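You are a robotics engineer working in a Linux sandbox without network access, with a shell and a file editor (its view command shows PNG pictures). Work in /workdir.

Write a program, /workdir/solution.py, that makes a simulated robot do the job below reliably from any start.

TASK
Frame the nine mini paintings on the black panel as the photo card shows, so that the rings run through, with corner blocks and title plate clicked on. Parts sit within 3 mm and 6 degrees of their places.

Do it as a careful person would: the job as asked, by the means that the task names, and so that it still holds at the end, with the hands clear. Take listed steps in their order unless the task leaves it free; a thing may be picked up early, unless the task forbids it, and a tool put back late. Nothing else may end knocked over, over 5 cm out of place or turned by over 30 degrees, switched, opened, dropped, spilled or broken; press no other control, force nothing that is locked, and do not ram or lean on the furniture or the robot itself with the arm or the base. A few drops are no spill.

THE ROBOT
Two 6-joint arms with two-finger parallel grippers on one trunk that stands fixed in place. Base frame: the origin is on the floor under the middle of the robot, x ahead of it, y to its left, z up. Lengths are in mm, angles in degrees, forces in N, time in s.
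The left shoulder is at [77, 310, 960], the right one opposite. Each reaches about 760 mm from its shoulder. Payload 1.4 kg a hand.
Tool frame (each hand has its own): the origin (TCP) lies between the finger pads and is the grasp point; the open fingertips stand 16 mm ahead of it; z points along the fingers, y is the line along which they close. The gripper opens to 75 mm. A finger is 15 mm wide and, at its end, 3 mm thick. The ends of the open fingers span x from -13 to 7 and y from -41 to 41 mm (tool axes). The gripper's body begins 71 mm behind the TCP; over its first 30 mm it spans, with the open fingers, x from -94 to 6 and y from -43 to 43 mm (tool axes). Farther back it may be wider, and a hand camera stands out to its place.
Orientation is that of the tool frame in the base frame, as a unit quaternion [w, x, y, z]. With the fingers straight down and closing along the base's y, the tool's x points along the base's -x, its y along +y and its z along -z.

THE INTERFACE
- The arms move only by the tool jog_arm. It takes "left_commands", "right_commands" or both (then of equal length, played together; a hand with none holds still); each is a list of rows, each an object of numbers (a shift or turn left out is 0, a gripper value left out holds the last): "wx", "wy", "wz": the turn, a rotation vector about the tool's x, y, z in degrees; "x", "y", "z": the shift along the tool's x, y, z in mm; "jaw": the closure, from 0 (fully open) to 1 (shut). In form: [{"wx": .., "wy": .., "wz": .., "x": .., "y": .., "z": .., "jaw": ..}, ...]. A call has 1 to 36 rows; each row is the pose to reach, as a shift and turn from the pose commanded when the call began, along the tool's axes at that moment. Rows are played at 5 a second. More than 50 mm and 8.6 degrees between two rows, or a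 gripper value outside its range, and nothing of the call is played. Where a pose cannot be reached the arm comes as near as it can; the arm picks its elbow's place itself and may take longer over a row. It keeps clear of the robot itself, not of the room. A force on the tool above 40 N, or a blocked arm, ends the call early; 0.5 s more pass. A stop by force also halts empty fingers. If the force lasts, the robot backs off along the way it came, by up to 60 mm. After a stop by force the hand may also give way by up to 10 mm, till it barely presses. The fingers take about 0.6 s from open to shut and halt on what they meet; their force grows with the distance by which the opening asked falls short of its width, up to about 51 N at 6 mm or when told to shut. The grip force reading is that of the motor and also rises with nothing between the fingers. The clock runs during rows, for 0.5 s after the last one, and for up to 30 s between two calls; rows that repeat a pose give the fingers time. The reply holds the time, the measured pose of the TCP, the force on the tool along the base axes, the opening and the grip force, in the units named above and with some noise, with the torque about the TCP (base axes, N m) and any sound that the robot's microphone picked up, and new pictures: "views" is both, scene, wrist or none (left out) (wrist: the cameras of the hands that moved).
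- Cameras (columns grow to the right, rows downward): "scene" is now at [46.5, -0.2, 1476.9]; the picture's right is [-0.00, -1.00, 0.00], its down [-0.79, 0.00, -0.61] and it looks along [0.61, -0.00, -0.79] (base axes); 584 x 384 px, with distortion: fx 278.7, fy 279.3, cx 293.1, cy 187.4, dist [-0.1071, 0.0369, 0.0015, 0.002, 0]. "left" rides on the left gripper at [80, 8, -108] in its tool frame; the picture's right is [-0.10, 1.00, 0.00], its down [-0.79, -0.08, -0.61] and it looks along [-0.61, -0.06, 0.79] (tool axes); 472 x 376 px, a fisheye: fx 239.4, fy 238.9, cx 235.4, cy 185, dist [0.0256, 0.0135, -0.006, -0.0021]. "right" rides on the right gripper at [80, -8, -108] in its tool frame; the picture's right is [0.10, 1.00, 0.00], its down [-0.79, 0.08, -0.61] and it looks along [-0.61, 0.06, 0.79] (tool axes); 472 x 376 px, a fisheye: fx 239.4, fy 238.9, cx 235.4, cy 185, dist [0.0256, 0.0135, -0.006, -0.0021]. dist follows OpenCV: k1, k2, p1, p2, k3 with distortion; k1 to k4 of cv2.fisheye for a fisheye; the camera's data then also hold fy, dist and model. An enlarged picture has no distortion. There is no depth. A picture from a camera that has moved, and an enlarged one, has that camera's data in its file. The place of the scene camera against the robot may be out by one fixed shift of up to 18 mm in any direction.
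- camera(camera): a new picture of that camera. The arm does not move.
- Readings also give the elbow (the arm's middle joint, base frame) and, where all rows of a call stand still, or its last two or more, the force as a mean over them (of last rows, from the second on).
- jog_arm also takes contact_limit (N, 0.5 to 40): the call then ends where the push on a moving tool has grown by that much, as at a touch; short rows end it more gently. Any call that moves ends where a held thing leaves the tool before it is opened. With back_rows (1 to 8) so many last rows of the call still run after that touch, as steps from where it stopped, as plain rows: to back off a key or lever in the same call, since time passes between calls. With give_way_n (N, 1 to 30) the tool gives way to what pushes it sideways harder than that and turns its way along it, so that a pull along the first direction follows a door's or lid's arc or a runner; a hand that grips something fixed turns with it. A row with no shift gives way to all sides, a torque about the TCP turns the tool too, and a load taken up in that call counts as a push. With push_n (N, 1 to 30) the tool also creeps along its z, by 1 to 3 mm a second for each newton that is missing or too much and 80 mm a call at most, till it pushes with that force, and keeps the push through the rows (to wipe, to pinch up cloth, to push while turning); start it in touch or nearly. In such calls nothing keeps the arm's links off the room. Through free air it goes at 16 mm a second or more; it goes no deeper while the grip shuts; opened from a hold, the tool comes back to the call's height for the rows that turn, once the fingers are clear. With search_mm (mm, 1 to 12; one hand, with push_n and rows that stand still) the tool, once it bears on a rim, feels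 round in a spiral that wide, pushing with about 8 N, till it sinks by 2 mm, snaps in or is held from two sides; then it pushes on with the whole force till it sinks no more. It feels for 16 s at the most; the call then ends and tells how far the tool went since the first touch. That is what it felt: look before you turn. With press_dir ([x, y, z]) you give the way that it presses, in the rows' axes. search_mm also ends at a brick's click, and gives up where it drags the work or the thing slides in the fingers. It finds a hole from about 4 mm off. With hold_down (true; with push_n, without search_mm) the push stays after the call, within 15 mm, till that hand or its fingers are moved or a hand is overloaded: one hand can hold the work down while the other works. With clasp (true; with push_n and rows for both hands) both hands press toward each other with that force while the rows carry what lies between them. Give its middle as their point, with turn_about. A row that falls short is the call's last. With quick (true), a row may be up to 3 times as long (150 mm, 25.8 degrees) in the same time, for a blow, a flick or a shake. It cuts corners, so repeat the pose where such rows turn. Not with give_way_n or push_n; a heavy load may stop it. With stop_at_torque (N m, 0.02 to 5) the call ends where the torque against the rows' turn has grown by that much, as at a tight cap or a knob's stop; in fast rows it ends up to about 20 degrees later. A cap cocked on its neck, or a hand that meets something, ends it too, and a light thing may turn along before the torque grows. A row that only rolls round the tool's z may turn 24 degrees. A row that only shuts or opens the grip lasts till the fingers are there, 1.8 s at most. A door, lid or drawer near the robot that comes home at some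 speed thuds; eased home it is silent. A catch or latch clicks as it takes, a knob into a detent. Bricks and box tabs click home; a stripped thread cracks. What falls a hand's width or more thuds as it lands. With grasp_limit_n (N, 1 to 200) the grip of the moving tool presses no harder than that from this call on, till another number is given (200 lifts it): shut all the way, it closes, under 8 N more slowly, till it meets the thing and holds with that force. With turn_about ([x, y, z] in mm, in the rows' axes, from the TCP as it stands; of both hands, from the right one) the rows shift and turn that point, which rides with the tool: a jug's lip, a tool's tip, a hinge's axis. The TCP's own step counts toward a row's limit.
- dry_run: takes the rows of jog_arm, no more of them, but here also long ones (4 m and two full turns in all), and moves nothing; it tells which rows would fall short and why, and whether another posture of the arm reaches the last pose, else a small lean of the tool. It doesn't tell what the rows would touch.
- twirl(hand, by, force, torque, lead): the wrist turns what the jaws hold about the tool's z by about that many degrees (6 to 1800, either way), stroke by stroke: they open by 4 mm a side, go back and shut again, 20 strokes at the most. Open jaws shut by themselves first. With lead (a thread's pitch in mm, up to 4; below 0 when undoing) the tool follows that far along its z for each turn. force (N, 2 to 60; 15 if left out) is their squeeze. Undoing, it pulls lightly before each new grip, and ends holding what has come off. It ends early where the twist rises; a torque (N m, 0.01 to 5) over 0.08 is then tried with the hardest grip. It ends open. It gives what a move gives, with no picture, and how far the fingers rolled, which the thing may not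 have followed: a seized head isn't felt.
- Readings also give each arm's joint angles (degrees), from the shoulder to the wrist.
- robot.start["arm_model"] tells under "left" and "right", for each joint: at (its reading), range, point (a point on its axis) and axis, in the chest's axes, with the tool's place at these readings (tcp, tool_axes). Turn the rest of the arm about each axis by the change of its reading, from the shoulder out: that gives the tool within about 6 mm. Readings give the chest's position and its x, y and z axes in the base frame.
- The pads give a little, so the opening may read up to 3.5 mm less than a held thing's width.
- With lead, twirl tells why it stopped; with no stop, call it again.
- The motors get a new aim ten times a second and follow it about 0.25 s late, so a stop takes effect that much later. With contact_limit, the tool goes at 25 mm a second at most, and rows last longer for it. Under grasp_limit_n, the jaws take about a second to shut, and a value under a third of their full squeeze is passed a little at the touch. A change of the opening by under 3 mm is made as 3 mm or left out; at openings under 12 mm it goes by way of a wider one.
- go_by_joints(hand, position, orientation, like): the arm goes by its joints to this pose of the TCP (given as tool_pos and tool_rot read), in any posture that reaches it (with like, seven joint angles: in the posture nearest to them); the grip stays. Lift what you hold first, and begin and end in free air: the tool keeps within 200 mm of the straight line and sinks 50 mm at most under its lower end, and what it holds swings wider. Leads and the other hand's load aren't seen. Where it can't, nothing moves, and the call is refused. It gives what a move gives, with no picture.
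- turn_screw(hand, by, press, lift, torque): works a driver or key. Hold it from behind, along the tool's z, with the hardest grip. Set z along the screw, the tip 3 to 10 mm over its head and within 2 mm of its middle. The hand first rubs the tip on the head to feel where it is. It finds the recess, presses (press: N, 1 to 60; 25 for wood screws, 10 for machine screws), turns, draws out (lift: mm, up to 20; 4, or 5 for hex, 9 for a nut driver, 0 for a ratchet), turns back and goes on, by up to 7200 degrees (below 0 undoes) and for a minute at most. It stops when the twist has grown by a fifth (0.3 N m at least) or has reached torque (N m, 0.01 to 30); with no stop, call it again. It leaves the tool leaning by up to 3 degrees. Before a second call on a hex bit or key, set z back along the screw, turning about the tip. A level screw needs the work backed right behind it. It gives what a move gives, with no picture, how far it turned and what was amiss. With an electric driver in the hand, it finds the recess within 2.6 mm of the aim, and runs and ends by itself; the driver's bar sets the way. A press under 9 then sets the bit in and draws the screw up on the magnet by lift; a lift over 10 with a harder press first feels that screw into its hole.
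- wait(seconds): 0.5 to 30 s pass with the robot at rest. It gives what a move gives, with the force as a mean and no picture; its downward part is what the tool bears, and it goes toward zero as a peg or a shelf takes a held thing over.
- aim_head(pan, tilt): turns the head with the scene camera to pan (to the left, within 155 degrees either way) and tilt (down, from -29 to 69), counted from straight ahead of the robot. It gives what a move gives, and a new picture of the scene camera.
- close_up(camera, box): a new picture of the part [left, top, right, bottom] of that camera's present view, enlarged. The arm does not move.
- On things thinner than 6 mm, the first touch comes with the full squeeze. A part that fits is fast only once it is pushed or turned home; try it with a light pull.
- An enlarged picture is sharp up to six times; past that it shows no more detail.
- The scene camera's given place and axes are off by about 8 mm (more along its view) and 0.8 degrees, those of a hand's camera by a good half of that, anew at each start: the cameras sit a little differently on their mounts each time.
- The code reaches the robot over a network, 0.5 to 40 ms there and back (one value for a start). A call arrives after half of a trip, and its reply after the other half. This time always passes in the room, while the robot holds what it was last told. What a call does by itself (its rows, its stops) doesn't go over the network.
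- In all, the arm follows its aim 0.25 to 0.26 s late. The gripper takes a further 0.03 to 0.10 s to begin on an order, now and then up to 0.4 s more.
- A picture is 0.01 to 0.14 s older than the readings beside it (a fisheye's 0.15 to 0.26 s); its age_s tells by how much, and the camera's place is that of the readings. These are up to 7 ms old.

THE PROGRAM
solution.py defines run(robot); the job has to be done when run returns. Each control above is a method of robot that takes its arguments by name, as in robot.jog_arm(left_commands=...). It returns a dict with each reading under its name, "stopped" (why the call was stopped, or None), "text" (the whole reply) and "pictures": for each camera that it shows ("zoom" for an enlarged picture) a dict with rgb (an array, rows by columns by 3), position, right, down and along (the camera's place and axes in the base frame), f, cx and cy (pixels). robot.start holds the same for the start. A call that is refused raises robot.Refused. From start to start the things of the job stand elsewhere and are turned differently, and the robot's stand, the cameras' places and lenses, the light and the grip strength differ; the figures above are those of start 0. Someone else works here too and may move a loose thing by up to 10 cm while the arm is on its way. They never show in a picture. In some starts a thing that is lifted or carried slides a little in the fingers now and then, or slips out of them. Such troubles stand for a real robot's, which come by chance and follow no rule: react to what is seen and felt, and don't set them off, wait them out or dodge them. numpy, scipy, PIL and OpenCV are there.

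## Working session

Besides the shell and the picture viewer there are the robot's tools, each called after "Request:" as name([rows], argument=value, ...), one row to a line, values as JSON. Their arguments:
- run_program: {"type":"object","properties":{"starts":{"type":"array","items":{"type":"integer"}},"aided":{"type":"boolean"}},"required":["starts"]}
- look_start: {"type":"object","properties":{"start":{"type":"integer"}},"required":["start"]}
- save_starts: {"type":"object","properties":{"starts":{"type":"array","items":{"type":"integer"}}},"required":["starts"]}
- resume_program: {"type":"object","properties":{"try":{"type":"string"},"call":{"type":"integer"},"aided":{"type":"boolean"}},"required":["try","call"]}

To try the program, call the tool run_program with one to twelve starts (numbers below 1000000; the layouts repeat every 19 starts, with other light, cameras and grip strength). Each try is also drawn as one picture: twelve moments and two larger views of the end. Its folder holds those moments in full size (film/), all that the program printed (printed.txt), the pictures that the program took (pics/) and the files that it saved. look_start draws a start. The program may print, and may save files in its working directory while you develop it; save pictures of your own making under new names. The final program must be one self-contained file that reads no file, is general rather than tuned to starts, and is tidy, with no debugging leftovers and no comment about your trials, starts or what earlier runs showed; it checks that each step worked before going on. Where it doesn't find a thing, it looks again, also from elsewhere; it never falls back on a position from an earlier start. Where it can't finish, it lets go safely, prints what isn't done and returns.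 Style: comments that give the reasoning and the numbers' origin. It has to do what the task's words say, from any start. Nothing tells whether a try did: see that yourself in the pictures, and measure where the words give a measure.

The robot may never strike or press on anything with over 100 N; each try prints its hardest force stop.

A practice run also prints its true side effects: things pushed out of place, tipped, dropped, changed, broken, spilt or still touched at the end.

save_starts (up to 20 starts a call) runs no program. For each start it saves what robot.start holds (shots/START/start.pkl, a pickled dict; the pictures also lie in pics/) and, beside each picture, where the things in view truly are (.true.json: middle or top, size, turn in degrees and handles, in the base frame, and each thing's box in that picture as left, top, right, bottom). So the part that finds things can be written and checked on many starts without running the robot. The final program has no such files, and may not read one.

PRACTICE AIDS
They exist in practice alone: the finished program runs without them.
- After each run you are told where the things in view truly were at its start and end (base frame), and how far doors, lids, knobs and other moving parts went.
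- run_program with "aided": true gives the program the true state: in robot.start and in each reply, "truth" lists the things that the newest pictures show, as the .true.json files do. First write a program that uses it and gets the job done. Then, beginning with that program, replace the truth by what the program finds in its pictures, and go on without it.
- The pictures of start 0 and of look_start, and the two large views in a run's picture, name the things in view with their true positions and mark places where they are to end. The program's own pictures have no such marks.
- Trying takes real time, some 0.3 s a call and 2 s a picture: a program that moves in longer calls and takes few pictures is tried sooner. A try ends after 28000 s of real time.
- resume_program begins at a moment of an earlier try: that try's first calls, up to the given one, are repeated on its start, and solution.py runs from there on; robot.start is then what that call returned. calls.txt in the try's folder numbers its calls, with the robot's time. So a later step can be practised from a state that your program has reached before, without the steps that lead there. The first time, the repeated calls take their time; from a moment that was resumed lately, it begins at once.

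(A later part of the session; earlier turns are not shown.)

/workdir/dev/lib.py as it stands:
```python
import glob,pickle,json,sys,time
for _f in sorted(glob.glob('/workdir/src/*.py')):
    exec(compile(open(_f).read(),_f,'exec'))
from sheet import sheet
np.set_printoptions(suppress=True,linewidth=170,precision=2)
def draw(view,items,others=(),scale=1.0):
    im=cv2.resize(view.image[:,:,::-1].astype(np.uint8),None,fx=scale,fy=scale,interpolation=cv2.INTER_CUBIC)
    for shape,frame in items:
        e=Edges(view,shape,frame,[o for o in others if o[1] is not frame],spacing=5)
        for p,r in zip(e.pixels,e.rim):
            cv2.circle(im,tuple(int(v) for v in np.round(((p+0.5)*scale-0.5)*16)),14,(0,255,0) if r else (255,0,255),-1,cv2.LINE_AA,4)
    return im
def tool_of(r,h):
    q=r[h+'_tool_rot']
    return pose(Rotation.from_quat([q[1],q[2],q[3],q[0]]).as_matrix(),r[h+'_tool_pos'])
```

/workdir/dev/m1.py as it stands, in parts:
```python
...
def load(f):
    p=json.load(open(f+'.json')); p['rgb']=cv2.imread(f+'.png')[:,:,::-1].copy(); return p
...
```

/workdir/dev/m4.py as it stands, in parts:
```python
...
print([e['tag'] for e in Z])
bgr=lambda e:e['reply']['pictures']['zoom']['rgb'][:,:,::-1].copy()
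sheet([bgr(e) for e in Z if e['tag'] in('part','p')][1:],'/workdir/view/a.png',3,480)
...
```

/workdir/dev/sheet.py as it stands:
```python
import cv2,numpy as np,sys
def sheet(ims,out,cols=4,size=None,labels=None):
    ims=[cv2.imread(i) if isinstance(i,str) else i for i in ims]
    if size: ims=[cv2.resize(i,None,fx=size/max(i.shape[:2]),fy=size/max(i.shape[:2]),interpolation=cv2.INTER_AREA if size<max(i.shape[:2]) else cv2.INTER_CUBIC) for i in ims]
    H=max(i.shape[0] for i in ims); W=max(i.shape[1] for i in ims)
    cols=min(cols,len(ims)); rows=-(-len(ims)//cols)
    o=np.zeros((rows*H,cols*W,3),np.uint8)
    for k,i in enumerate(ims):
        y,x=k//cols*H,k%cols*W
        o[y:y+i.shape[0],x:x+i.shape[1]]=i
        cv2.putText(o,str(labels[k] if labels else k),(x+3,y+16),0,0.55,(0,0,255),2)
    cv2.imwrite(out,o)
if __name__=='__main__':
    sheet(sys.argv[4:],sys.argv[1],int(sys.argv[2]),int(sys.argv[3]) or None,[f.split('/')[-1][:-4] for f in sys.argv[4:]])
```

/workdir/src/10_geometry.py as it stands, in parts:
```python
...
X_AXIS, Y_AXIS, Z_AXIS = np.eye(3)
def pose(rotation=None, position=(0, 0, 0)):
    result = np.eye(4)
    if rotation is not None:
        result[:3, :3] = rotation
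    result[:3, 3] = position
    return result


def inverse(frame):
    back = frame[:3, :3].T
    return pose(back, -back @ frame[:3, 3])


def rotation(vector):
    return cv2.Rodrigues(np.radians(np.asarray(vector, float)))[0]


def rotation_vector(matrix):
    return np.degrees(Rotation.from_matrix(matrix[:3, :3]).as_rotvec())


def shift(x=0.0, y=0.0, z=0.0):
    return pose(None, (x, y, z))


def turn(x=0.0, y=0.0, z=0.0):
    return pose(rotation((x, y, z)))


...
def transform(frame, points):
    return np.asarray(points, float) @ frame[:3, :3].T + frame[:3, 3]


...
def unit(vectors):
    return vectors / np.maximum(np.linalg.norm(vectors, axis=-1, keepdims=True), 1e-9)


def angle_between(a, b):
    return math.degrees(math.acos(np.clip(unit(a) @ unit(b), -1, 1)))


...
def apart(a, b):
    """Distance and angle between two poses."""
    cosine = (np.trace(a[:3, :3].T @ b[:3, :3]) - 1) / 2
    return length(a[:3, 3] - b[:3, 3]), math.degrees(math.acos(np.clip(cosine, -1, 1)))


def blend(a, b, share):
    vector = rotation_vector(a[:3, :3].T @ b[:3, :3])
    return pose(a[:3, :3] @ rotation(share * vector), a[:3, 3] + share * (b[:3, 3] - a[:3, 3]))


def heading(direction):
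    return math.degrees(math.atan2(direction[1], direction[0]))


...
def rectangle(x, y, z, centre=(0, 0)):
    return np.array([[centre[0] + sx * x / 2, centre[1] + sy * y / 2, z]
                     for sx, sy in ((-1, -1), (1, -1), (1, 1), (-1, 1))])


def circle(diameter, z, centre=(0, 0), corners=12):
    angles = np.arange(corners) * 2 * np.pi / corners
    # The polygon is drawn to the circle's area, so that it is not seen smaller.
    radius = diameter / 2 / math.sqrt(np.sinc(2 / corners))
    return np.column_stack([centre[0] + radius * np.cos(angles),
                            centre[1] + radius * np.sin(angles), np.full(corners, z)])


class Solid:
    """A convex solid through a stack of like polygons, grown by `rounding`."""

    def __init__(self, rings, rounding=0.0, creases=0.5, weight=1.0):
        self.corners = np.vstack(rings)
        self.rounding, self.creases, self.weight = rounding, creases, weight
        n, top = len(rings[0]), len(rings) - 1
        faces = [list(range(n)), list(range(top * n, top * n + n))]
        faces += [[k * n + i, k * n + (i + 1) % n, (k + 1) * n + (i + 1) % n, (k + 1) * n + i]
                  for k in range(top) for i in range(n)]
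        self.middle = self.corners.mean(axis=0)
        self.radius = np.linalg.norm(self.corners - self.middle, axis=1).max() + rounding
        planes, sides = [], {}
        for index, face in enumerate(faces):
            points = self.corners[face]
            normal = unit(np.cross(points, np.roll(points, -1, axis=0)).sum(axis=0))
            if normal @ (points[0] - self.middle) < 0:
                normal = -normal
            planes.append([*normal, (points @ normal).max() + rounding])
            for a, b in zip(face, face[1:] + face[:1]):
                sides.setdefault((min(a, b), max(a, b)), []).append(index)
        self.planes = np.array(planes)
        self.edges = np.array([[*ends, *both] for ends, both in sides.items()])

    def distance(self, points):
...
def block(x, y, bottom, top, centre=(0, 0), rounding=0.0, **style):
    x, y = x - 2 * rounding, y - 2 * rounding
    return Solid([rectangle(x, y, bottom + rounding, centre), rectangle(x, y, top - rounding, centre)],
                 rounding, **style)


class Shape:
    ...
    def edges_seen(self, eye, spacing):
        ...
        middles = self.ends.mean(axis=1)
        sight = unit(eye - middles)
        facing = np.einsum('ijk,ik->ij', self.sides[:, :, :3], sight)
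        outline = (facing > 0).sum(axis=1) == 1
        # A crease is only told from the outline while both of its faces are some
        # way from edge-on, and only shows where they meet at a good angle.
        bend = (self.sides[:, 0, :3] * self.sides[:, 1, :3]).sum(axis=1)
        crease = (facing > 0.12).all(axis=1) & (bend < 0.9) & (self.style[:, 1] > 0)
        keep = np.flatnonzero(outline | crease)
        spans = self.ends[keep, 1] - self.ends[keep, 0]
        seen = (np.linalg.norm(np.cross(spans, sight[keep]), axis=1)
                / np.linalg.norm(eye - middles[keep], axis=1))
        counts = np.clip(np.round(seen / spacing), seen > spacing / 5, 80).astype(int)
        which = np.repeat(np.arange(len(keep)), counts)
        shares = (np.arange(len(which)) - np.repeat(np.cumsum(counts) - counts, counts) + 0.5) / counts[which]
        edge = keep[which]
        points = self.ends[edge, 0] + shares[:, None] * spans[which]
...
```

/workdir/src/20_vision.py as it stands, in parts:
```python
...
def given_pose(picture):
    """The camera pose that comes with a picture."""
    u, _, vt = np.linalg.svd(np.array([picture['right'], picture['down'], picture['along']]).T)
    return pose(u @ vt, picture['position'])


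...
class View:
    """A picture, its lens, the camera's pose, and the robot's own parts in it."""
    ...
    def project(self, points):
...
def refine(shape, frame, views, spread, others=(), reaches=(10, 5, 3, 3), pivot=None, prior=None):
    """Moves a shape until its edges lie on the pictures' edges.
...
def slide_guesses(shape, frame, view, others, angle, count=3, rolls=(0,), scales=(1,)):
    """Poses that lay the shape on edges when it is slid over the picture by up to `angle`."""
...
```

View /workdir/view/a.png

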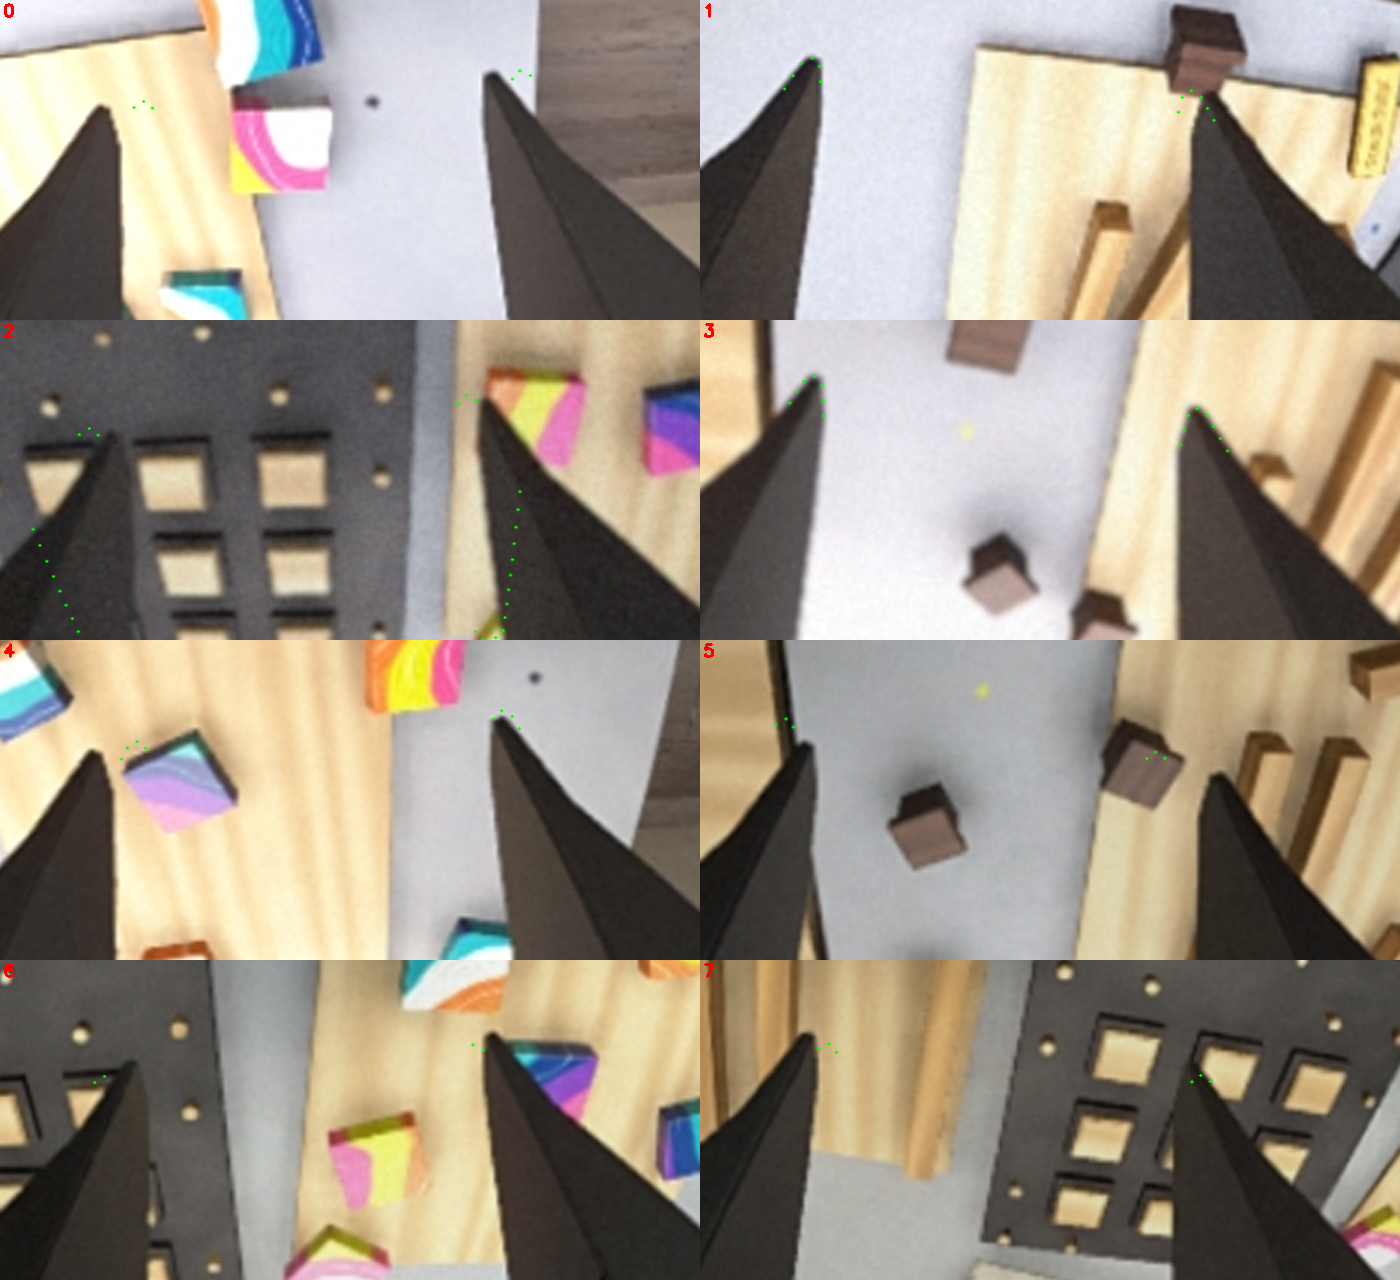

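```bash
cd /workdir/dev; cat > m5.py <<'EOF'
from lib import *
def span(x0,x1,y0,y1,z): return rectangle(x1-x0,abs(y1-y0),z,((x0+x1)/2,(y0+y1)/2))
def tips(P,w):
    S=[]
    for s in(-1,1):
        r=[span(P['x%d'%k],P['xa'],s*w/2,s*(w/2+P['t%d'%k]),P['z%d'%k]) for k in range(4)]
        S+=[Solid([r[1],r[0]],creases=0),Solid([r[2],r[1]],creases=0),Solid([r[3],r[2]],creases=0,weight=1e-6)]
    return Shape(*S)
P=dict(x0=-5,x1=-32,x2=-58,x3=-100,xa=7,t0=3,t1=6.5,t2=20,t3=34,z0=16,z1=-14,z2=-44,z3=-66)
V=[]
for i in range(19):
    s=pickle.load(open(f'/workdir/shots/{i}/start.pkl','rb'))
    for h in('left','right'):
        p=s['pictures'][h]; M=inverse(tool_of(s,h))@given_pose(p)
        V.append(View(p,M))
F=[np.eye(4)]*len(V)
sp=[4,4,4,.4,.4,.4]
def sc(P,reaches=(3,3),commit=False):
    s=tips(P,75);tot=0
    for i,v in enumerate(V):
        f=refine(s,F[i],[v],sp,reaches=reaches,pivot=v.camera[:3,3],prior=np.eye(4)); tot+=f.support
        if commit: F[i]=f.pose
    return tot/len(V)
for i,v in enumerate(V): F[i]=slide_guesses(tips(P,75),np.eye(4),v,[],3.5,scales=(.96,1,1.04))[0]
for step in (2,1,0.5):
    sc(P,(6,4,3),True); best=sc(P,commit=True)
    for k in ('x0','x1','x2','xa','t0','t1','t2','z1'):
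        for d in (step,-step):
            moved=False
            while True:
                Q=dict(P);Q[k]+=d*(.4 if k in('t0','t1') else 1);s=sc(Q)
                if s>best+1e-3: P=Q;best=sc(P,commit=True);moved=True
                else: break
            if moved: break
    print(round(best,3),P)
E=np.array([np.r_[transform(inverse(f),v.camera[:3,3])-v.camera[:3,3],rotation_vector(f)] for f,v in zip(F,V)]); print(E.mean(0),E.std(0)); print(E[::2].mean(0),E[1::2].mean(0))
sheet([draw(V[i],[(tips(P,75),F[i])],scale=2.5)[340:680,300:930] for i in (0,1,3,4)],'/workdir/view/a.png',2)
EOF
python3 m5.py
```

```text
0.716 {'x0': -9, 'x1': -28, 'x2': -48, 'x3': -100, 'xa': 5, 't0': 0.6000000000000001, 't1': 7.3, 't2': 20, 't3': 34, 'z0': 16, 'z1': -14, 'z2': -44, 'z3': -66}
0.731 {'x0': -8, 'x1': -30, 'x2': -48, 'x3': -100, 'xa': 5, 't0': 0.6000000000000001, 't1': 7.3, 't2': 20, 't3': 34, 'z0': 16, 'z1': -14, 'z2': -44, 'z3': -66}
0.731 {'x0': -8, 'x1': -30, 'x2': -48, 'x3': -100, 'xa': 5, 't0': 0.6000000000000001, 't1': 7.3, 't2': 20, 't3': 34, 'z0': 16, 'z1': -14, 'z2': -44, 'z3': -66}
[-2.58  0.56  1.91  0.11  0.17 -0.04] [3.46 2.58 4.34 0.15 0.08 0.1 ]
[-2.38  0.19  3.32  0.1   0.16 -0.08] [-2.79  0.94  0.49  0.12  0.18  0.01]
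```

View /workdir/view/a.png

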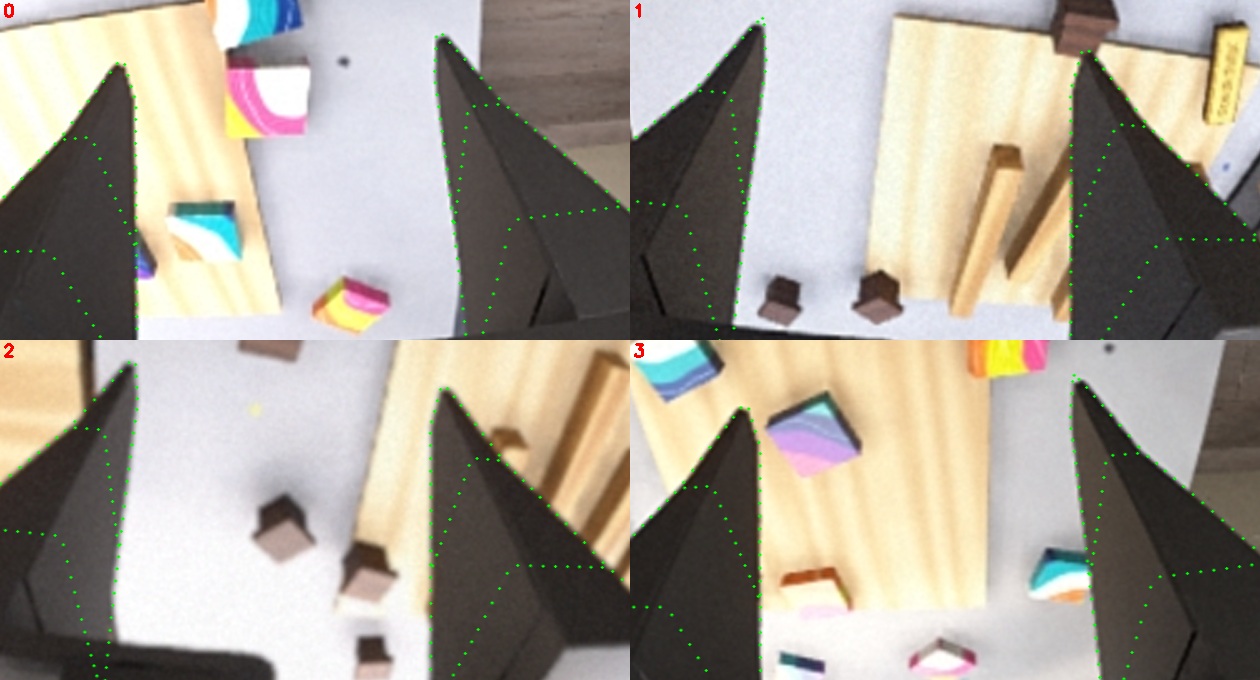

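```bash
cd /workdir; python3 - <<'EOF'
s=open('src/10_geometry.py').read()
s=s.replace('''    """A convex solid through a stack of like polygons, grown by `rounding`."""

    def __init__(self, rings, rounding=0.0, creases=0.5, weight=1.0):''','''    """A convex solid through a stack of like polygons, grown by `rounding`.

    `weight` and `creases` tell how much its outline and its inner edges count in
    a fit; `seams` names the polygons where it only joins another solid.
    """

    def __init__(self, rings, rounding=0.0, creases=0.5, weight=1.0, seams=()):''')
s=s.replace('''for ends, both in sides.items()])''','''for ends, both in sides.items()
                               if ends[0] // n != ends[1] // n or ends[0] // n not in seams])''')
s=s.replace("keep = np.flatnonzero(outline | crease)","keep = np.flatnonzero((outline | crease) & (self.style[:, 2] > 0))")
open('src/10_geometry.py','w').write(s)
EOF
cat > src/15_models.py <<'EOF'
# ----------------------------------------------------------------------------
# The kit's dimensions, measured on close-ups. A part's origin is the middle of
# its underside; the panel's is on its face under the middle pad, with x to the
# right and y to the top of the picture as the card shows it.
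# ----------------------------------------------------------------------------

PANEL_THICKNESS = 10.0
BOARD_THICKNESS = 9.0
PITCH = 64.0            # between the pads
PLINTH_TOP = 7.5        # a painting rests here
BOSS_TOP = 16.5
FRAME_LINE = 111.0      # from the middle to the rails and corner blocks
RAIL_PEGS = 60.0
PEG_TOP = 11.6
PLATE_LINE = -145.0
PLATE_PEGS = 25.0
PLATE_PEG_TOP = 7.0
CELLS = [(column, row) for row in (1, 0, -1) for column in (-1, 0, 1)]


def peg(centre, diameter, top):
    return Solid([circle(diameter, 0, centre), circle(diameter, top - 1.2, centre),
                  circle(diameter - 2.4, top, centre)], creases=0)


def panel_shape():
    solids = [block(256, 288, -PANEL_THICKNESS, 0, (0, -16), rounding=0.8)]
    for cell in CELLS:
        centre = np.array(cell) * PITCH
        solids.append(block(41.4, 41.4, 0, PLINTH_TOP, centre))
        solids.append(Solid([rectangle(32.8, 32.8, PLINTH_TOP, centre), rectangle(32.8, 32.8, 14, centre),
                             rectangle(29, 29, BOSS_TOP, centre)], creases=0.3))
    for a, b in itertools.product((-1, 1), repeat=2):
        for x, y in ((FRAME_LINE, FRAME_LINE), (RAIL_PEGS, FRAME_LINE), (FRAME_LINE, RAIL_PEGS)):
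            solids.append(peg((a * x, b * y), 7.5, PEG_TOP))
    solids += [peg((a * PLATE_PEGS, PLATE_LINE), 5.5, PLATE_PEG_TOP) for a in (-1, 1)]
    return Shape(*solids)


PANEL = panel_shape()
PAINTING = Shape(block(50, 50, 0, 16, rounding=1.5, creases=0.4))
RAIL = Shape(block(195, 20, 0, 26, rounding=0.8))
CORNER = Shape(block(26, 26, 0, 27.5, seams=(1,)), block(34, 34, 27, 35, rounding=2.0, creases=0.2))
PLATE = Shape(block(76, 22, 0, 9))


# ----------------------------------------------------------------------------
# The gripper in its tool frame, from its data sheet and from pictures of it.
# ----------------------------------------------------------------------------

FULL_OPENING = 75.0
FINGER_TIP = 16.0
FINGER_FRONT = 6.0      # the fingers' straight edge, which faces the camera
# Sections of a finger: z, its back edge in x, its thickness.
FINGER = [(-66, -100, 34), (-44, -54, 20), (-14, -30, 7), (FINGER_TIP, -6, 2)]


def slab(x0, x1, y0, y1, z):
    return rectangle(x1 - x0, abs(y1 - y0), z, ((x0 + x1) / 2, (y0 + y1) / 2))


def finger_solids(opening):
    solids = []
    for side in (-1, 1):
        rings = [slab(back, FINGER_FRONT, side * opening / 2, side * (opening / 2 + thick), z)
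                 for z, back, thick in FINGER]
        solids += [Solid(rings[0:2], weight=0), Solid(rings[1:3], creases=0, seams=(0, 1)),
                   Solid(rings[2:4], creases=0, seams=(0,))]
    return solids


def gripper_shape(opening):
    """The fingers and the carriage behind them: what a hand's camera sees of it."""
    return Shape(*finger_solids(opening), block(114, max(opening + 76, 100), -104, -66, (-45, 0), weight=0))


def gripper_points(opening):
    """Points on the gripper, its camera and the wrist, dense at the fingertips."""
    heights, backs, thicks = np.array(FINGER).T
    points = []
    for z in (16, 12, 8, 3, -3, -10, -18, -28, -40, -53, -66):
        back, thick = np.interp(z, heights, backs), np.interp(z, heights, thicks) + 1
        for x in np.linspace(back, FINGER_FRONT + 1, 4 if z > 0 else 6):
            points += [(x, side * (opening / 2 + y), z) for side in (-1, 1) for y in (0, thick)]
    half = max(opening / 2 + 38, 50)
    points += itertools.product(np.linspace(-102, 10, 6), np.linspace(-half, half, 7), (-68, -100))
    for z, radius in ((-135, 32), (-170, 34), (-205, 45), (-245, 45)):
        points += list(circle(2 * radius, z, (-44.5, 0), 8))
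    # The camera is a 28 mm cube behind its lens, leaning by 38 degrees, on a stalk.
    cube = np.array(list(itertools.product((-14, 0, 14), (-22, 0, 22), (-14, 14))))
    points += list(transform(shift(90, 0, -122) @ turn(y=-38), cube))
    points += [(x, 0, -122) for x in (10, 35, 60)]
    return np.array(points, float)


EOF
cat > src/30_arm.py <<'EOF'
# ----------------------------------------------------------------------------
# One arm: its kinematics, where it truly is, and its moves.
# ----------------------------------------------------------------------------

# Link lengths, from robot.start['arm_model'].
SHOULDER_OFFSET, UPPER_ARM, FOREARM, ELBOW_ZERO = 20.0, 264.0, 252.2, 13.8
WRIST_LINK, WRIST_TO_TCP = 74.0, np.array([44.6, 0.0, 166.0])


class Posture:
    """The joint angles that give a tool pose, and how far they are from their limits."""

    def __init__(self, base, tool):
        wrist = tool[:3, 3] - tool[:3, :3] @ WRIST_TO_TCP
        self.azimuth = heading(wrist - base)
        cos, sin = math.cos(math.radians(self.azimuth)), math.sin(math.radians(self.azimuth))
        out, side = np.array([cos, sin, 0]), np.array([-sin, cos, 0])
        along = tool[:3, 2]
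        pitch = math.atan2(along @ out, along[2]) % (2 * np.pi)
        link = math.sin(pitch) * out + math.cos(pitch) * Z_AXIS
        hinge = math.cos(pitch) * out - math.sin(pitch) * Z_AXIS
        self.pitch = math.degrees(pitch)
        self.yaw = math.degrees(math.asin(np.clip(along @ side, -1, 1)))
        self.roll = math.degrees(math.atan2(-(hinge @ tool[:3, 1]), hinge @ tool[:3, 0]))
        self.knuckle = wrist - WRIST_LINK * link
        shoulder = base + SHOULDER_OFFSET * out
        self.radius, height = (self.knuckle - shoulder) @ out, self.knuckle[2] - base[2]
        stretch = math.hypot(self.radius, height)
        bend = math.acos(np.clip((stretch ** 2 - UPPER_ARM ** 2 - FOREARM ** 2) / (2 * UPPER_ARM * FOREARM), -1, 1))
        lift = (math.atan2(self.radius, height)
                - math.atan2(FOREARM * math.sin(bend), UPPER_ARM + FOREARM * math.cos(bend)))
        elbow = shoulder + UPPER_ARM * (math.sin(lift) * out + math.cos(lift) * Z_AXIS)
        flex = self.pitch - math.degrees(lift + bend) - ELBOW_ZERO
        # One number for the room left: degrees at a joint, or 2 mm of reach.
        self.room = min((UPPER_ARM + FOREARM - stretch) / 2, (self.radius - 110) / 2,
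                        88 - abs(flex), 88 - abs(self.yaw), 118 - abs(self.roll), 100 - abs(self.azimuth))
        self.axes = np.array([Z_AXIS, side, side, side, hinge, along])
        self.pivots = np.array([base, shoulder, elbow, self.knuckle, wrist, wrist])
        self.forearm_radius = (self.knuckle - elbow) @ out
        self.tool = tool

    def error_map(self):
        """How the tool's true pose (shift, turn) depends on the arm's error terms.

        The terms are: six joint zeros; sag of the shoulder, elbow and two wrist
        joints in proportion to their levers; the base's place; a local rest.
        """
        joints = np.vstack([np.radians(np.cross(self.axes, self.tool[:3, 3] - self.pivots)).T, self.axes.T])
        levers = [self.radius / 400 - 1, self.forearm_radius / 250 - 1,
                  math.sin(math.radians(self.pitch)), math.sin(math.radians(self.yaw))]
        return np.hstack([joints, joints[:, 1:5] * levers, np.eye(6)[:, :3], np.eye(6)])


def tool_between(base, first, last, share):
    """A tool pose on the way between two postures, with each wrist joint turning evenly."""
    def mix(a, b):
        return a + share * (b - a)
    knuckle = mix(first.knuckle, last.knuckle)
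    link = rotation((0, 0, heading(knuckle - base))) @ rotation((0, mix(first.pitch, last.pitch), 0))
    axes = link @ rotation((-mix(first.yaw, last.yaw), 0, 0)) @ rotation((0, 0, mix(first.roll, last.roll)))
    position = knuckle + WRIST_LINK * link[:, 2] + axes @ WRIST_TO_TCP
    position[2] = max(position[2], mix(first.tool[2, 3], last.tool[2, 3]))
    return pose(axes, position)


def nudged(frame, twist):
    return pose(rotation(twist[3:]) @ frame[:3, :3], frame[:3, 3] + twist[:3])


def twist_between(start, end):
    return np.r_[end[:3, 3] - start[:3, 3], rotation_vector(end[:3, :3] @ start[:3, :3].T)]


class Arm:
    """Poses given to an arm are true ones; it allows for its own errors."""

    # Spread of the error terms: the readings are said to be some mm and 2 to 6 degrees off.
    LOCAL_SPREAD = np.array([1.5, 1.5, 1.5, 0.4, 0.4, 0.4])
    ERROR_SPREAD = np.r_[1, 1, 1, 2.5, 2.5, 2.5, 0.6, 0.6, 1, 1, 12, 12, 8, LOCAL_SPREAD]

    def __init__(self, robot, name):
        self.robot, self.name = robot, name
        start = robot.start
        points = start['arm_model'][name]['point']
        self.base = np.array([points[0][0], points[0][1], points[1][2]]) + start['chest position']
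        self.errors = np.zeros(len(self.ERROR_SPREAD))
        self.doubt = np.diag(self.ERROR_SPREAD ** 2)
        self.take(start)
        self.command = self.reading.copy()
        picture = start['pictures'][name]
        self.mount = inverse(self.reading) @ given_pose(picture)
        self.lens = View(picture, np.eye(4))
        self.load = self.hold = None  # the part in the fingers, and its pose in the tool frame

    def take(self, reply):
        w, x, y, z = reply[self.name + '_tool_rot']
        self.reading = pose(Rotation.from_quat([x, y, z, w]).as_matrix(), reply[self.name + '_tool_pos'])
        self.opening = reply[self.name + '_grip_width']
        self.force = np.array(reply[self.name + '_wrist_force'])
        self.reply = reply

    # Where the tool truly is.

    def error_at(self, reading):
        return Posture(self.base, reading).error_map() @ self.errors

    def tool(self):
        return nudged(self.reading, self.error_at(self.reading))

    def as_read(self, tool):
        reading = tool
        for _ in range(3):
            reading = nudged(tool, -self.error_at(reading))
        return reading

    def learn(self, tool, covariance):
        """Kalman update of the error terms with a seen tool pose."""
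        slopes = Posture(self.base, self.reading).error_map()
        gain = self.doubt @ slopes.T @ np.linalg.inv(slopes @ self.doubt @ slopes.T + covariance)
        self.errors += gain @ (twist_between(self.reading, tool) - slopes @ self.errors)
        self.doubt -= gain @ slopes @ self.doubt

    def forget(self, distance, angle):
        """Play in the joints makes the local rest fade with every move."""
        keep = np.ones(len(self.errors))
        keep[-6:] = 0.9 * math.exp(-distance / 120 - angle / 40)
        self.errors *= keep
        self.doubt *= np.outer(keep, keep)
        self.doubt[-6:, -6:] += np.diag((1 - keep[-6:] ** 2) * self.LOCAL_SPREAD ** 2)

    def room(self, tool):
        return Posture(self.base, nudged(tool, -self.error_at(tool))).room

    # Moves.

    def jog(self, commands, opening=None, **options):
        """Plays commanded poses, one a row. Tells whether they ran to their end."""
        before = self.reading
        for first in range(0, len(commands), 36):
            rows = []
            for command in commands[first:first + 36]:
                step = inverse(self.command) @ command
                rows.append(dict(zip(('x', 'y', 'z', 'wx', 'wy', 'wz'),
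                                     map(float, [*step[:3, 3], *rotation_vector(step)]))))
                if opening is not None:
                    rows[-1]['jaw'] = float(np.clip(1 - opening / FULL_OPENING, 0, 1))
            self.take(self.robot.jog_arm(**{self.name + '_commands': rows}, **options))
            self.command = command
            if self.reply['stopped'] or 'push_n' in options:
                self.command = self.reading.copy()
                break
        self.forget(*apart(before, self.reading))
        return not self.reply['stopped']

    @staticmethod
    def paced(way, step):
        """Poses along way(share) in rows of `step` mm or 7.5 degrees, easing in and out."""
        shares = np.linspace(0, 1, 21)
        poses = [way(share) for share in shares]
        rows = np.cumsum([0] + [max(d / step, a / 7.5, 1e-6) for d, a in map(apart, poses, poses[1:])])
        count = math.ceil(rows[-1] + (rows[-1] > 1.5))
        marks = np.clip((np.arange(1, count + 1) - 0.5) / (count - 1), 0, 1) if count > 2 \
            else np.arange(1, count + 1) / count
        return [way(np.interp(mark * rows[-1], rows, shares)) for mark in marks]

    def line(self, start, end, step):
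        return self.paced(lambda share: blend(start, end, share), step)

    def swing(self, start, end, step=40):
        first, last = Posture(self.base, start), Posture(self.base, end)
        return self.paced(lambda share: tool_between(self.base, first, last, share), step)

    def move(self, tool, step=25, opening=None, **options):
        """A straight move. It is taken from where the tool is, not from where it was sent."""
        end = self.as_read(tool)
        self.command = self.reading.copy()
        return self.jog(self.line(self.command, end, step), opening, **options)

    def grip(self, opening, rows=1, **options):
        return self.jog([self.command] * rows, opening, **options)

    # Its camera.

    def screens(self, load=False, margin=1.5):
        back = inverse(self.mount)
        result = [(gripper_shape(self.opening), back, margin)]
        if load and self.load:
            result.append((self.load.shape, back @ self.hold, margin))
        return result

    def close_up(self, points, border=12):
        """An enlarged picture that holds these points of the tool frame, as far as the camera sees them."""
        pixels = self.lens.project(transform(inverse(self.mount), points))
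        box = box_around(pixels, border, self.lens, least=80)
        return self.robot.close_up(camera=self.name, box=box)['pictures']['zoom']

    def view(self, picture, load=False):
        return View(picture, self.tool() @ self.mount, self.screens(load))


def box_around(pixels, border, view, least):
    size = np.array([view.width, view.height])
    low, high = np.clip(pixels.min(axis=0) - border, 0, size), np.clip(pixels.max(axis=0) + border, 0, size)
    half = np.maximum(high - low, least) / 2
    middle = np.clip((low + high) / 2, half, size - half)
    return [int(value) for value in (*(middle - half), *(middle + half))]


EOF
cat > dev/exp.py <<'EOF'
import sys; sys.path.insert(0,'/workdir/dev')
from lib import *
import lib
class Rec:
    """records all calls"""
    def __init__(s,robot): s._r=robot; s.start=robot.start; s.Refused=robot.Refused; s.log=[]; s.tag=None; s.last={k:v for k,v in robot.start.items() if k!='pictures'}
    def __getattr__(s,n):
        def f(**k):
            t=time.time(); r=getattr(s._r,n)(**k)
            if 'left_tool_pos' in r: s.last={a:b for a,b in r.items() if a!='pictures'}
            s.log.append(dict(name=n,args=k,reply=r,read=s.last,tag=s.tag,dt=time.time()-t)); return r
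        return f
    def save(s): pickle.dump(dict(start=s.start,log=s.log),open('log.pkl','wb'))
DOWN=np.diag([-1.,1,-1])
def down(p,yaw=0,lean=0): return pose(rotation([0,0,yaw])@rotation([0,-lean,0])@DOWN,p)
def travel(a,T,opening=None):
    a.command=a.reading.copy(); ok=a.jog(a.swing(a.command,a.as_read(T)),opening)
    if not ok: print(a.reply['text'])
def state(a,tag=''):
    r=a.reply; print(tag,a.name,'tool',a.tool()[:3,3],'lag',twist_between(a.command,a.reading),'F',a.force,'w',a.opening,r[a.name+'_gripper_force'],r['stopped'],'t',r['clock'],[ (k,v) for k,v in r.items() if not k.startswith(('left','right','chest','head')) and k not in('text','pictures','stopped','clock','truth')])
def calibrate(a):
    views=[]
    for w in (75,24):
        a.grip(w,4)
        p=a.close_up(np.array([[0,-42,20],[0,42,20],[0,-42,-30],[0,42,-30]]))
        sh=Shape(*finger_solids(a.opening)); v=View(p,a.mount)
        g=slide_guesses(sh,np.eye(4),v,[],4,scales=(.95,1,1.05))[0]
        f=refine(sh,g,[v],[4,4,4,.4,.4,.4],pivot=a.mount[:3,3],prior=np.eye(4))
        m=inverse(f.pose)@a.mount; print('mount',a.name,w,twist_between(a.mount,m),round(f.support,2)); views.append(m)
    a.mount=views[0]
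def fix(a,F,pts=None,others=()):
    p=a.close_up(np.array([[70,-70,30],[70,70,30],[-60,-70,30],[-60,70,30]]) if pts is None else pts)
    v=a.view(p,load=True)
    fits=[refine(PANEL,g,[v],[30]*3+[10]*3,others,pivot=a.tool()[:3,3]) for g in slide_guesses(PANEL,F,v,others,7,rolls=(-3,0,3))]
    f=max(fits,key=lambda f:f.support); T=F@inverse(f.pose)@a.tool()
    print('fix',round(f.support,2),f.count,twist_between(a.tool(),T),np.sqrt(np.diag(f.covariance)))
    if f.support>0.5: a.learn(T,f.covariance)
    return f
def find(a,shape,F,angle=7,others=()):
    p=a.close_up(transform(inverse(a.tool())@F,shape.corners),25)
    v=a.view(p)
    fits=[refine(shape,g,[v],[10]*3+[5]*3,others) for g in slide_guesses(shape,F,v,others,angle,rolls=(-4,0,4),scales=(.94,1,1.06))]
    f=max(fits,key=lambda f:f.support)
    print('find',[round(x.support,2) for x in fits],f.count,twist_between(F,f.pose),np.sqrt(np.diag(f.covariance)))
    a.robot.n=getattr(a.robot,'__dict__').get('n',0)+1
    cv2.imwrite('ov_%02d.png'%a.robot.n,draw(v,[(shape,f.pose)],others))
    return f.pose
EOF
cat > solution.py <<'EOF'
import sys; sys.path.insert(0,'/workdir/dev')
from exp import *
def run(robot):
    R=Rec(robot)
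    try:
        l,r=Arm(R,'left'),Arm(R,'right')
        F=shift(564,-52,750)@turn(z=-93)@shift(0,16,0)
        for a,y in((l,60),(r,-120)):
            travel(a,down([360,y,870],0,0)); state(a)
            R.tag='cal'; calibrate(a); R.tag=None
            travel(a,down([450,y-30*np.sign(y),850],0,15),75); fix(a,F)
            travel(a,down([300,400*np.sign(y),900],0,0))
        def show(a,name):
            s=1 if a is l else -1
            # underside towards the head
            T=pose(np.column_stack([[0,0,1.],[-s,0,0],[0,-s,0]]),[330,0,1000])
            T=pose(np.column_stack([[1,0,0.],[0,0,-s],[0,s*1.,0]]),[330,0,1000])
        def pick(a,shape,P,grasp,name,w=75):
            T=P@grasp
            travel(a,shift(z=90)@T,w); a.move(shift(z=40)@T)
            P=find(a,shape,P); T=P@grasp
            a.move(shift(z=20)@T); P=find(a,shape,P,3); T=P@grasp
            a.move(T,8,contact_limit=8); state(a,'down')
            a.grip(0,1,grasp_limit_n=25); state(a,'grip')
            a.move(shift(z=70)@T); state(a,'up')
            P2=find(a,shape,a.tool()@inverse(grasp),4)
            return T
        def look_under(a,b,name):
            s=1 if a is l else -1
            # the holder points its tool at the other hand's camera
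            travel(a,pose(np.column_stack([[0,0,-1.],[-s,0,0],[0,-s,0]])@np.eye(3) if False else rotation([0,0,-s*65])@rotation([0,-90,0])@DOWN,[330,s*20,930]))
            state(a,'show')
            travel(b,down([385,-s*90,870],s*110,10))
            R.tag='under'
            X=transform(inverse(b.tool())@a.tool(),np.array([[x,y,15] for x in(-30,30) for y in(-30,30)]))
            b.close_up(X); R.camera(camera=b.name); R.tag=None
            travel(b,down([300,-s*400,900],0,0))
        def put(a,T):
            travel(a,shift(z=70)@T); a.move(shift(z=8)@T); a.move(shift(z=-3)@T,4,contact_limit=6); state(a,'put')
            a.grip(75); a.move(shift(z=90)@T)
        T=pick(l,PAINTING,shift(364,80,740)@turn(z=19-90),down([0,0,19]),'painting')
        look_under(l,r,'p')
        put(l,shift(30,200,9)@T)
        travel(l,down([300,400,900]))
        T=pick(r,RAIL,shift(487,-338,749)@turn(z=-6),down([-30,0,26]),'rail',50)
        look_under(r,l,'r')
        put(r,T)
        T=pick(r,CORNER,shift(671,-551,740)@turn(z=65-90),down([0,0,30],0,40)@shift(0,0,0),'c',60) if False else None
        # drag the panel by its near right plinth
        T=F@shift(64,-64,0)@turn(z=90)@down([-8,0,17.5],0,15)
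        travel(r,shift(z=60)@T,60); fix(r,F); r.move(shift(z=25)@T); fix(r,F)
        r.move(T,6,contact_limit=8); state(r,'plinth')
        r.grip(0,1,grasp_limit_n=40); state(r,'grip')
        for k in range(1,5):
            r.move(shift(x=-25*k)@T,8); state(r,'drag')
        r.grip(60); r.move(shift(-100,0,90)@T); travel(r,down([300,-400,900]))
        R.camera(camera='scene')
    finally:
        R.save()
EOF
cd dev; python3 -c "
from exp import *
s=pickle.load(open('/workdir/shots/1/start.pkl','rb'))
class R: start=s
for h in('left','right'):
    a=Arm(R,h); p=Posture(a.base,a.reading); print(a.base,p.azimuth,p.pitch,p.yaw,p.roll,p.room,s[h+'_joint angles'])
    T=down([480,100*np.sign(a.base[1]),800],60,25); q=Posture(a.base,T)
    print(apart(tool_between(a.base,p,q,0),a.reading),apart(tool_between(a.base,p,q,1),T)); P=[a.reading]+a.swing(a.reading,T); print(np.array([apart(x,y) for x,y in zip(P,P[1:])]).T)
"
```

```text
[ 60.1 300.1 960.1] -15.63299443854219 179.68692510216374 -0.26960918352901136 -15.519139518507103 13.01435380278727 [15.6, 21.8, 0.0, 82.8, 75.1, 89.7, 15.5]
(0.0, 1.2074182697257333e-06) (0.0, 0.0)
[[11.8  23.74 23.93 24.09 24.22 24.34 24.43 24.49 24.51 12.25]
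 [ 3.64  7.28  7.28  7.28  7.28  7.28  7.28  7.28  7.28  3.64]]
[  60.1 -299.9  960.1] -25.075304100363976 180.16613905344195 -0.4568997532808872 -24.96005014550734 16.76082471420905 [-25.1, 6.0, 0.0, 102.8, 71.3, 90.4, -25.1]
(5.684341886080802e-14, 0.0) (0.0, 1.2074182697257333e-06)
[[17.52 36.01 37.62 38.11 38.12 38.12 38.13 38.13 38.11 38.12 38.12 19.06]
 [ 3.57  7.15  7.13  6.84  6.45  6.07  5.72  5.39  5.1   4.84  4.61  2.23]]
```

```bash
cd /workdir/dev; python3 -c "
from exp import *
base=np.array([60,-300,960.]); eye=np.array([46,0,1477.]); best=[]
rng=np.random.default_rng(0)
for i in range(60000):
    p=np.array([rng.uniform(300,520),rng.uniform(-200,60),rng.uniform(1000,1200)])
    z=unit(unit(eye-p)+rng.normal(0,.5,3)); x=unit(np.cross(z,rng.normal(0,1,3)))
    T=pose(np.column_stack([x,np.cross(z,x),z]),p); q=Posture(base,T)
    if q.room>8 and abs(q.roll)<30 and angle_between(p-eye,np.array([.61,0,-.79]))<24: best.append((z@unit(eye-p),p,rotation_vector(T),q.pitch,q.yaw,q.roll))
for b in sorted(best,key=lambda b:-b[0])[:3]: print(b)
"
```

```text
(np.float64(0.15191034082786004), array([ 342.4 ,  -14.19, 1195.09]), array([-81.9 ,  55.37,  67.96]), 95.25047901816887, 78.46739769876332, -16.64708533201537)
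(np.float64(0.13442966346721236), array([ 328.17,   35.24, 1160.37]), array([-51.94,  47.36,  60.21]), 58.03023138834809, 41.33592155116329, 8.989330513775403)
(np.float64(0.10935859568940053), array([ 317.67, -106.99, 1050.57]), array([  18.03, -136.63, -109.89]), 193.6216740543227, 76.8328468980853, -18.497999823651146)
```

```bash
cd /workdir; python3 - <<'EOF'
s=open('solution.py').read()
a=s.index("            travel(a,pose(np.column_stack"); b=s.index("            R.tag='under'")
s=s[:a]+'''            travel(a,down([300,s*50,990],-s*72,90)); state(a,'show')
            travel(b,down([330,-s*110,960],s*72,80))
'''+s[b:]
s=s.replace("travel(b,down([300,-s*400,900],0,0))","travel(b,down([300,-s*400,900],0,0))\n            travel(a,down([400,s*250,900],0,0))")
open('solution.py','w').write(s)
EOF
cd dev; python3 -c "
from exp import *
for s in(1,-1):
  print(Posture(np.array([60,300*s,960.]),down([300,s*50,990],-s*72,90)).room,Posture(np.array([60,-300*s,960.]),down([330,-s*110,960],s*72,80)).room)
"
```

```text
2.9950415920990494 13.16610310317607
2.9950415920990494 13.16610310317607
```

```bash
cd /workdir; sed -i 's/down(\[300,s\*50,990\]/down([325,s*50,990]/' solution.py
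```

```text
(no output)
```

Request:
run_program(starts=[0])

```text
start 0: the program ran to its end; ended at 105 s after 71 calls; force stops 0; side effects: none; picture: runs/006_start0/film.png
truly, at the start (base frame, mm): backing panel middle [564.0, -52.0, 754.0], turned -93.0 degrees; mini painting middle [498.0, 155.0, 757.0], turned 92.0 degrees; mini painting middle [605.0, 151.0, 757.0], turned 171.0 degrees; mini painting middle [364.0, 80.0, 748.0], turned 19.0 degrees; mini painting middle [399.0, 412.0, 753.0], turned 79.0 degrees; mini painting middle [628.0, 452.0, 748.0], turned -38.0 degrees; mini painting middle [329.0, 413.0, 753.0], turned 95.0 degrees; mini painting middle [345.0, 180.0, 757.0], turned -164.0 degrees; mini painting middle [513.0, 349.0, 757.0], turned 178.0 degrees; mini painting middle [533.0, 270.0, 757.0], turned 5.0 degrees; frame rail middle [547.0, -236.0, 762.0], turned 1.0 degrees; frame rail middle [547.0, -286.0, 762.0], turned 1.0 degrees; frame rail middle [487.0, -338.0, 762.0], turned 174.0 degrees; frame rail middle [548.0, -386.0, 762.0], turned 1.0 degrees; corner block middle [671.0, -551.0, 757.0], turned 65.0 degrees; corner block middle [341.0, -368.0, 755.0], turned 91.0 degrees
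truly, at the end (base frame, mm): backing panel middle [465.0, -55.0, 754.0], turned -94.0 degrees; mini painting middle [498.0, 155.0, 757.0], turned 92.0 degrees; mini painting middle [605.0, 151.0, 757.0], turned 171.0 degrees; mini painting middle [393.0, 278.0, 757.0], turned 19.0 degrees; mini painting middle [399.0, 412.0, 753.0], turned 79.0 degrees; mini painting middle [628.0, 452.0, 748.0], turned -38.0 degrees; mini painting middle [329.0, 413.0, 753.0], turned 95.0 degrees; mini painting middle [345.0, 180.0, 757.0], turned -164.0 degrees; mini painting middle [513.0, 349.0, 757.0], turned 178.0 degrees; mini painting middle [533.0, 270.0, 757.0], turned 5.0 degrees; frame rail middle [547.0, -236.0, 762.0], turned 1.0 degrees; frame rail middle [548.0, -284.0, 762.0], turned -2.0 degrees; frame rail middle [487.0, -339.0, 762.0], turned 175.0 degrees; frame rail middle [548.0, -388.0, 762.0], turned 2.0 degrees; corner block middle [671.0, -551.0, 757.0], turned 65.0 degrees; corner block middle [341.0, -368.0, 755.0], turned 91.0 degrees
ow 4 (left hand): the force on the tool changed by as much as was asked; the commanded pose now lies on the row's line, as far along as the tool got t 50.9 [('stopped in row 4 (left hand)', "the force on the tool changed by as much as was asked; the commanded pose now lies on the row's line, as far along as the tool got")]
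find [0.85, 0.91, 0.81] 116 [ 3.09 -1.11 -6.3  -0.86 -1.26 -0.01] [0.27 0.15 1.81 0.91 1.11 0.12]
find [0.85, 0.85, 0.81] 99 [1.14 0.08 0.71 0.04 0.74 0.22] [0.22 0.97 1.19 2.23 1.08 0.12]
down right tool [ 461.96 -335.74  769.52] lag [ 0.82 -0.11  0.43 -0.03  0.08 -0.26] F [ 1.   0.2 -0.4] w 50.0 0.1 None t 61.6 []
grip right tool [ 461.96 -335.33  769.12] lag [ 0.82  0.29  0.03 -0.15  0.09 -0.15] F [-0.6 -0.5  0.6] w 19.8 23.7 None t 63.5 []
up right tool [ 461.79 -335.71  835.73] lag [ 0.63 -0.09 -3.35 -0.14  0.21 -0.15] F [-0.4  0.5 -1.3] w 19.8 24.4 None t 64.8 []
find [0.93, 0.94, 0.92] 51 [-3.06 -0.13  2.77 -1.97  1.59  0.18] [0.16 0.43 6.6  3.47 1.11 0.22]
show right tool [322.91 -51.69 988.49] lag [-2.15 -1.69 -1.49 -0.32  0.61  0.2 ] F [ 0.7 -0.9 -0.5] w 19.8 24.0 None t 68.8 []
put right tool [ 461.67 -335.74  769.65] lag [0. 0. 0. 0. 0. 0.] F [-1.1  0.  -0.2] w 19.8 24.0 stopped in row 4 (right hand): the force on the tool changed by as much as was asked; the commanded pose now lies on the row's line, as far along as the tool got t 84.6 [('stopped in row 4 (right hand)', "the force on the tool changed by as much as was asked; the commanded pose now lies on the row's line, as far along as the tool got")]
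fix 0.8 826 [-1.6  -1.57 -2.34  0.12 -0.1   0.26] [0.12 0.15 0.14 0.08 0.07 0.05]
fix 0.78 762 [ 0.77 -0.52  0.78 -0.16 -0.19 -0.19] [0.09 0.1  0.11 0.07 0.07 0.05]
plinth right tool [ 503.85 -112.94  768.  ] lag [-0.85 -0.2   0.48 -0.32  0.05 -0.37] F [-1.3 -1.4  1.9] w 61.4 0.0 None t 92.1 []
grip right tool [ 503.85 -112.48  767.94] lag [-0.85  0.2   0.38 -0.12 -0.08 -0.23] F [-1.6 -1.7  2.4] w 41.8 40.3 None t 93.4 []
drag right tool [ 494.84 -111.22  768.2 ] lag [15.11  1.65  0.37  0.04 -3.58 -0.48] F [6.1 1.2 0.4] w 41.8 40.4 None t 94.9 []
drag right tool [ 459.85 -112.6   767.87] lag [ 5.14  0.24  0.22  0.11 -1.44 -0.98] F [4.4 0.8 0. ] w 41.8 40.1 None t 96.8 []
drag right tool [ 423.94 -114.74  768.93] lag [-5.76 -1.84  1.56 -0.25  1.67 -0.39] F [ 4.3 -0.9 -0.2] w 41.8 40.4 None t 98.4 []
drag right tool [ 401.71 -113.21  768.81] lag [-3.   -0.25  1.39  0.    1.15 -0.47] F [ 3.1  0.7 -2.2] w 41.8 40.4 None t 99.7 []
```

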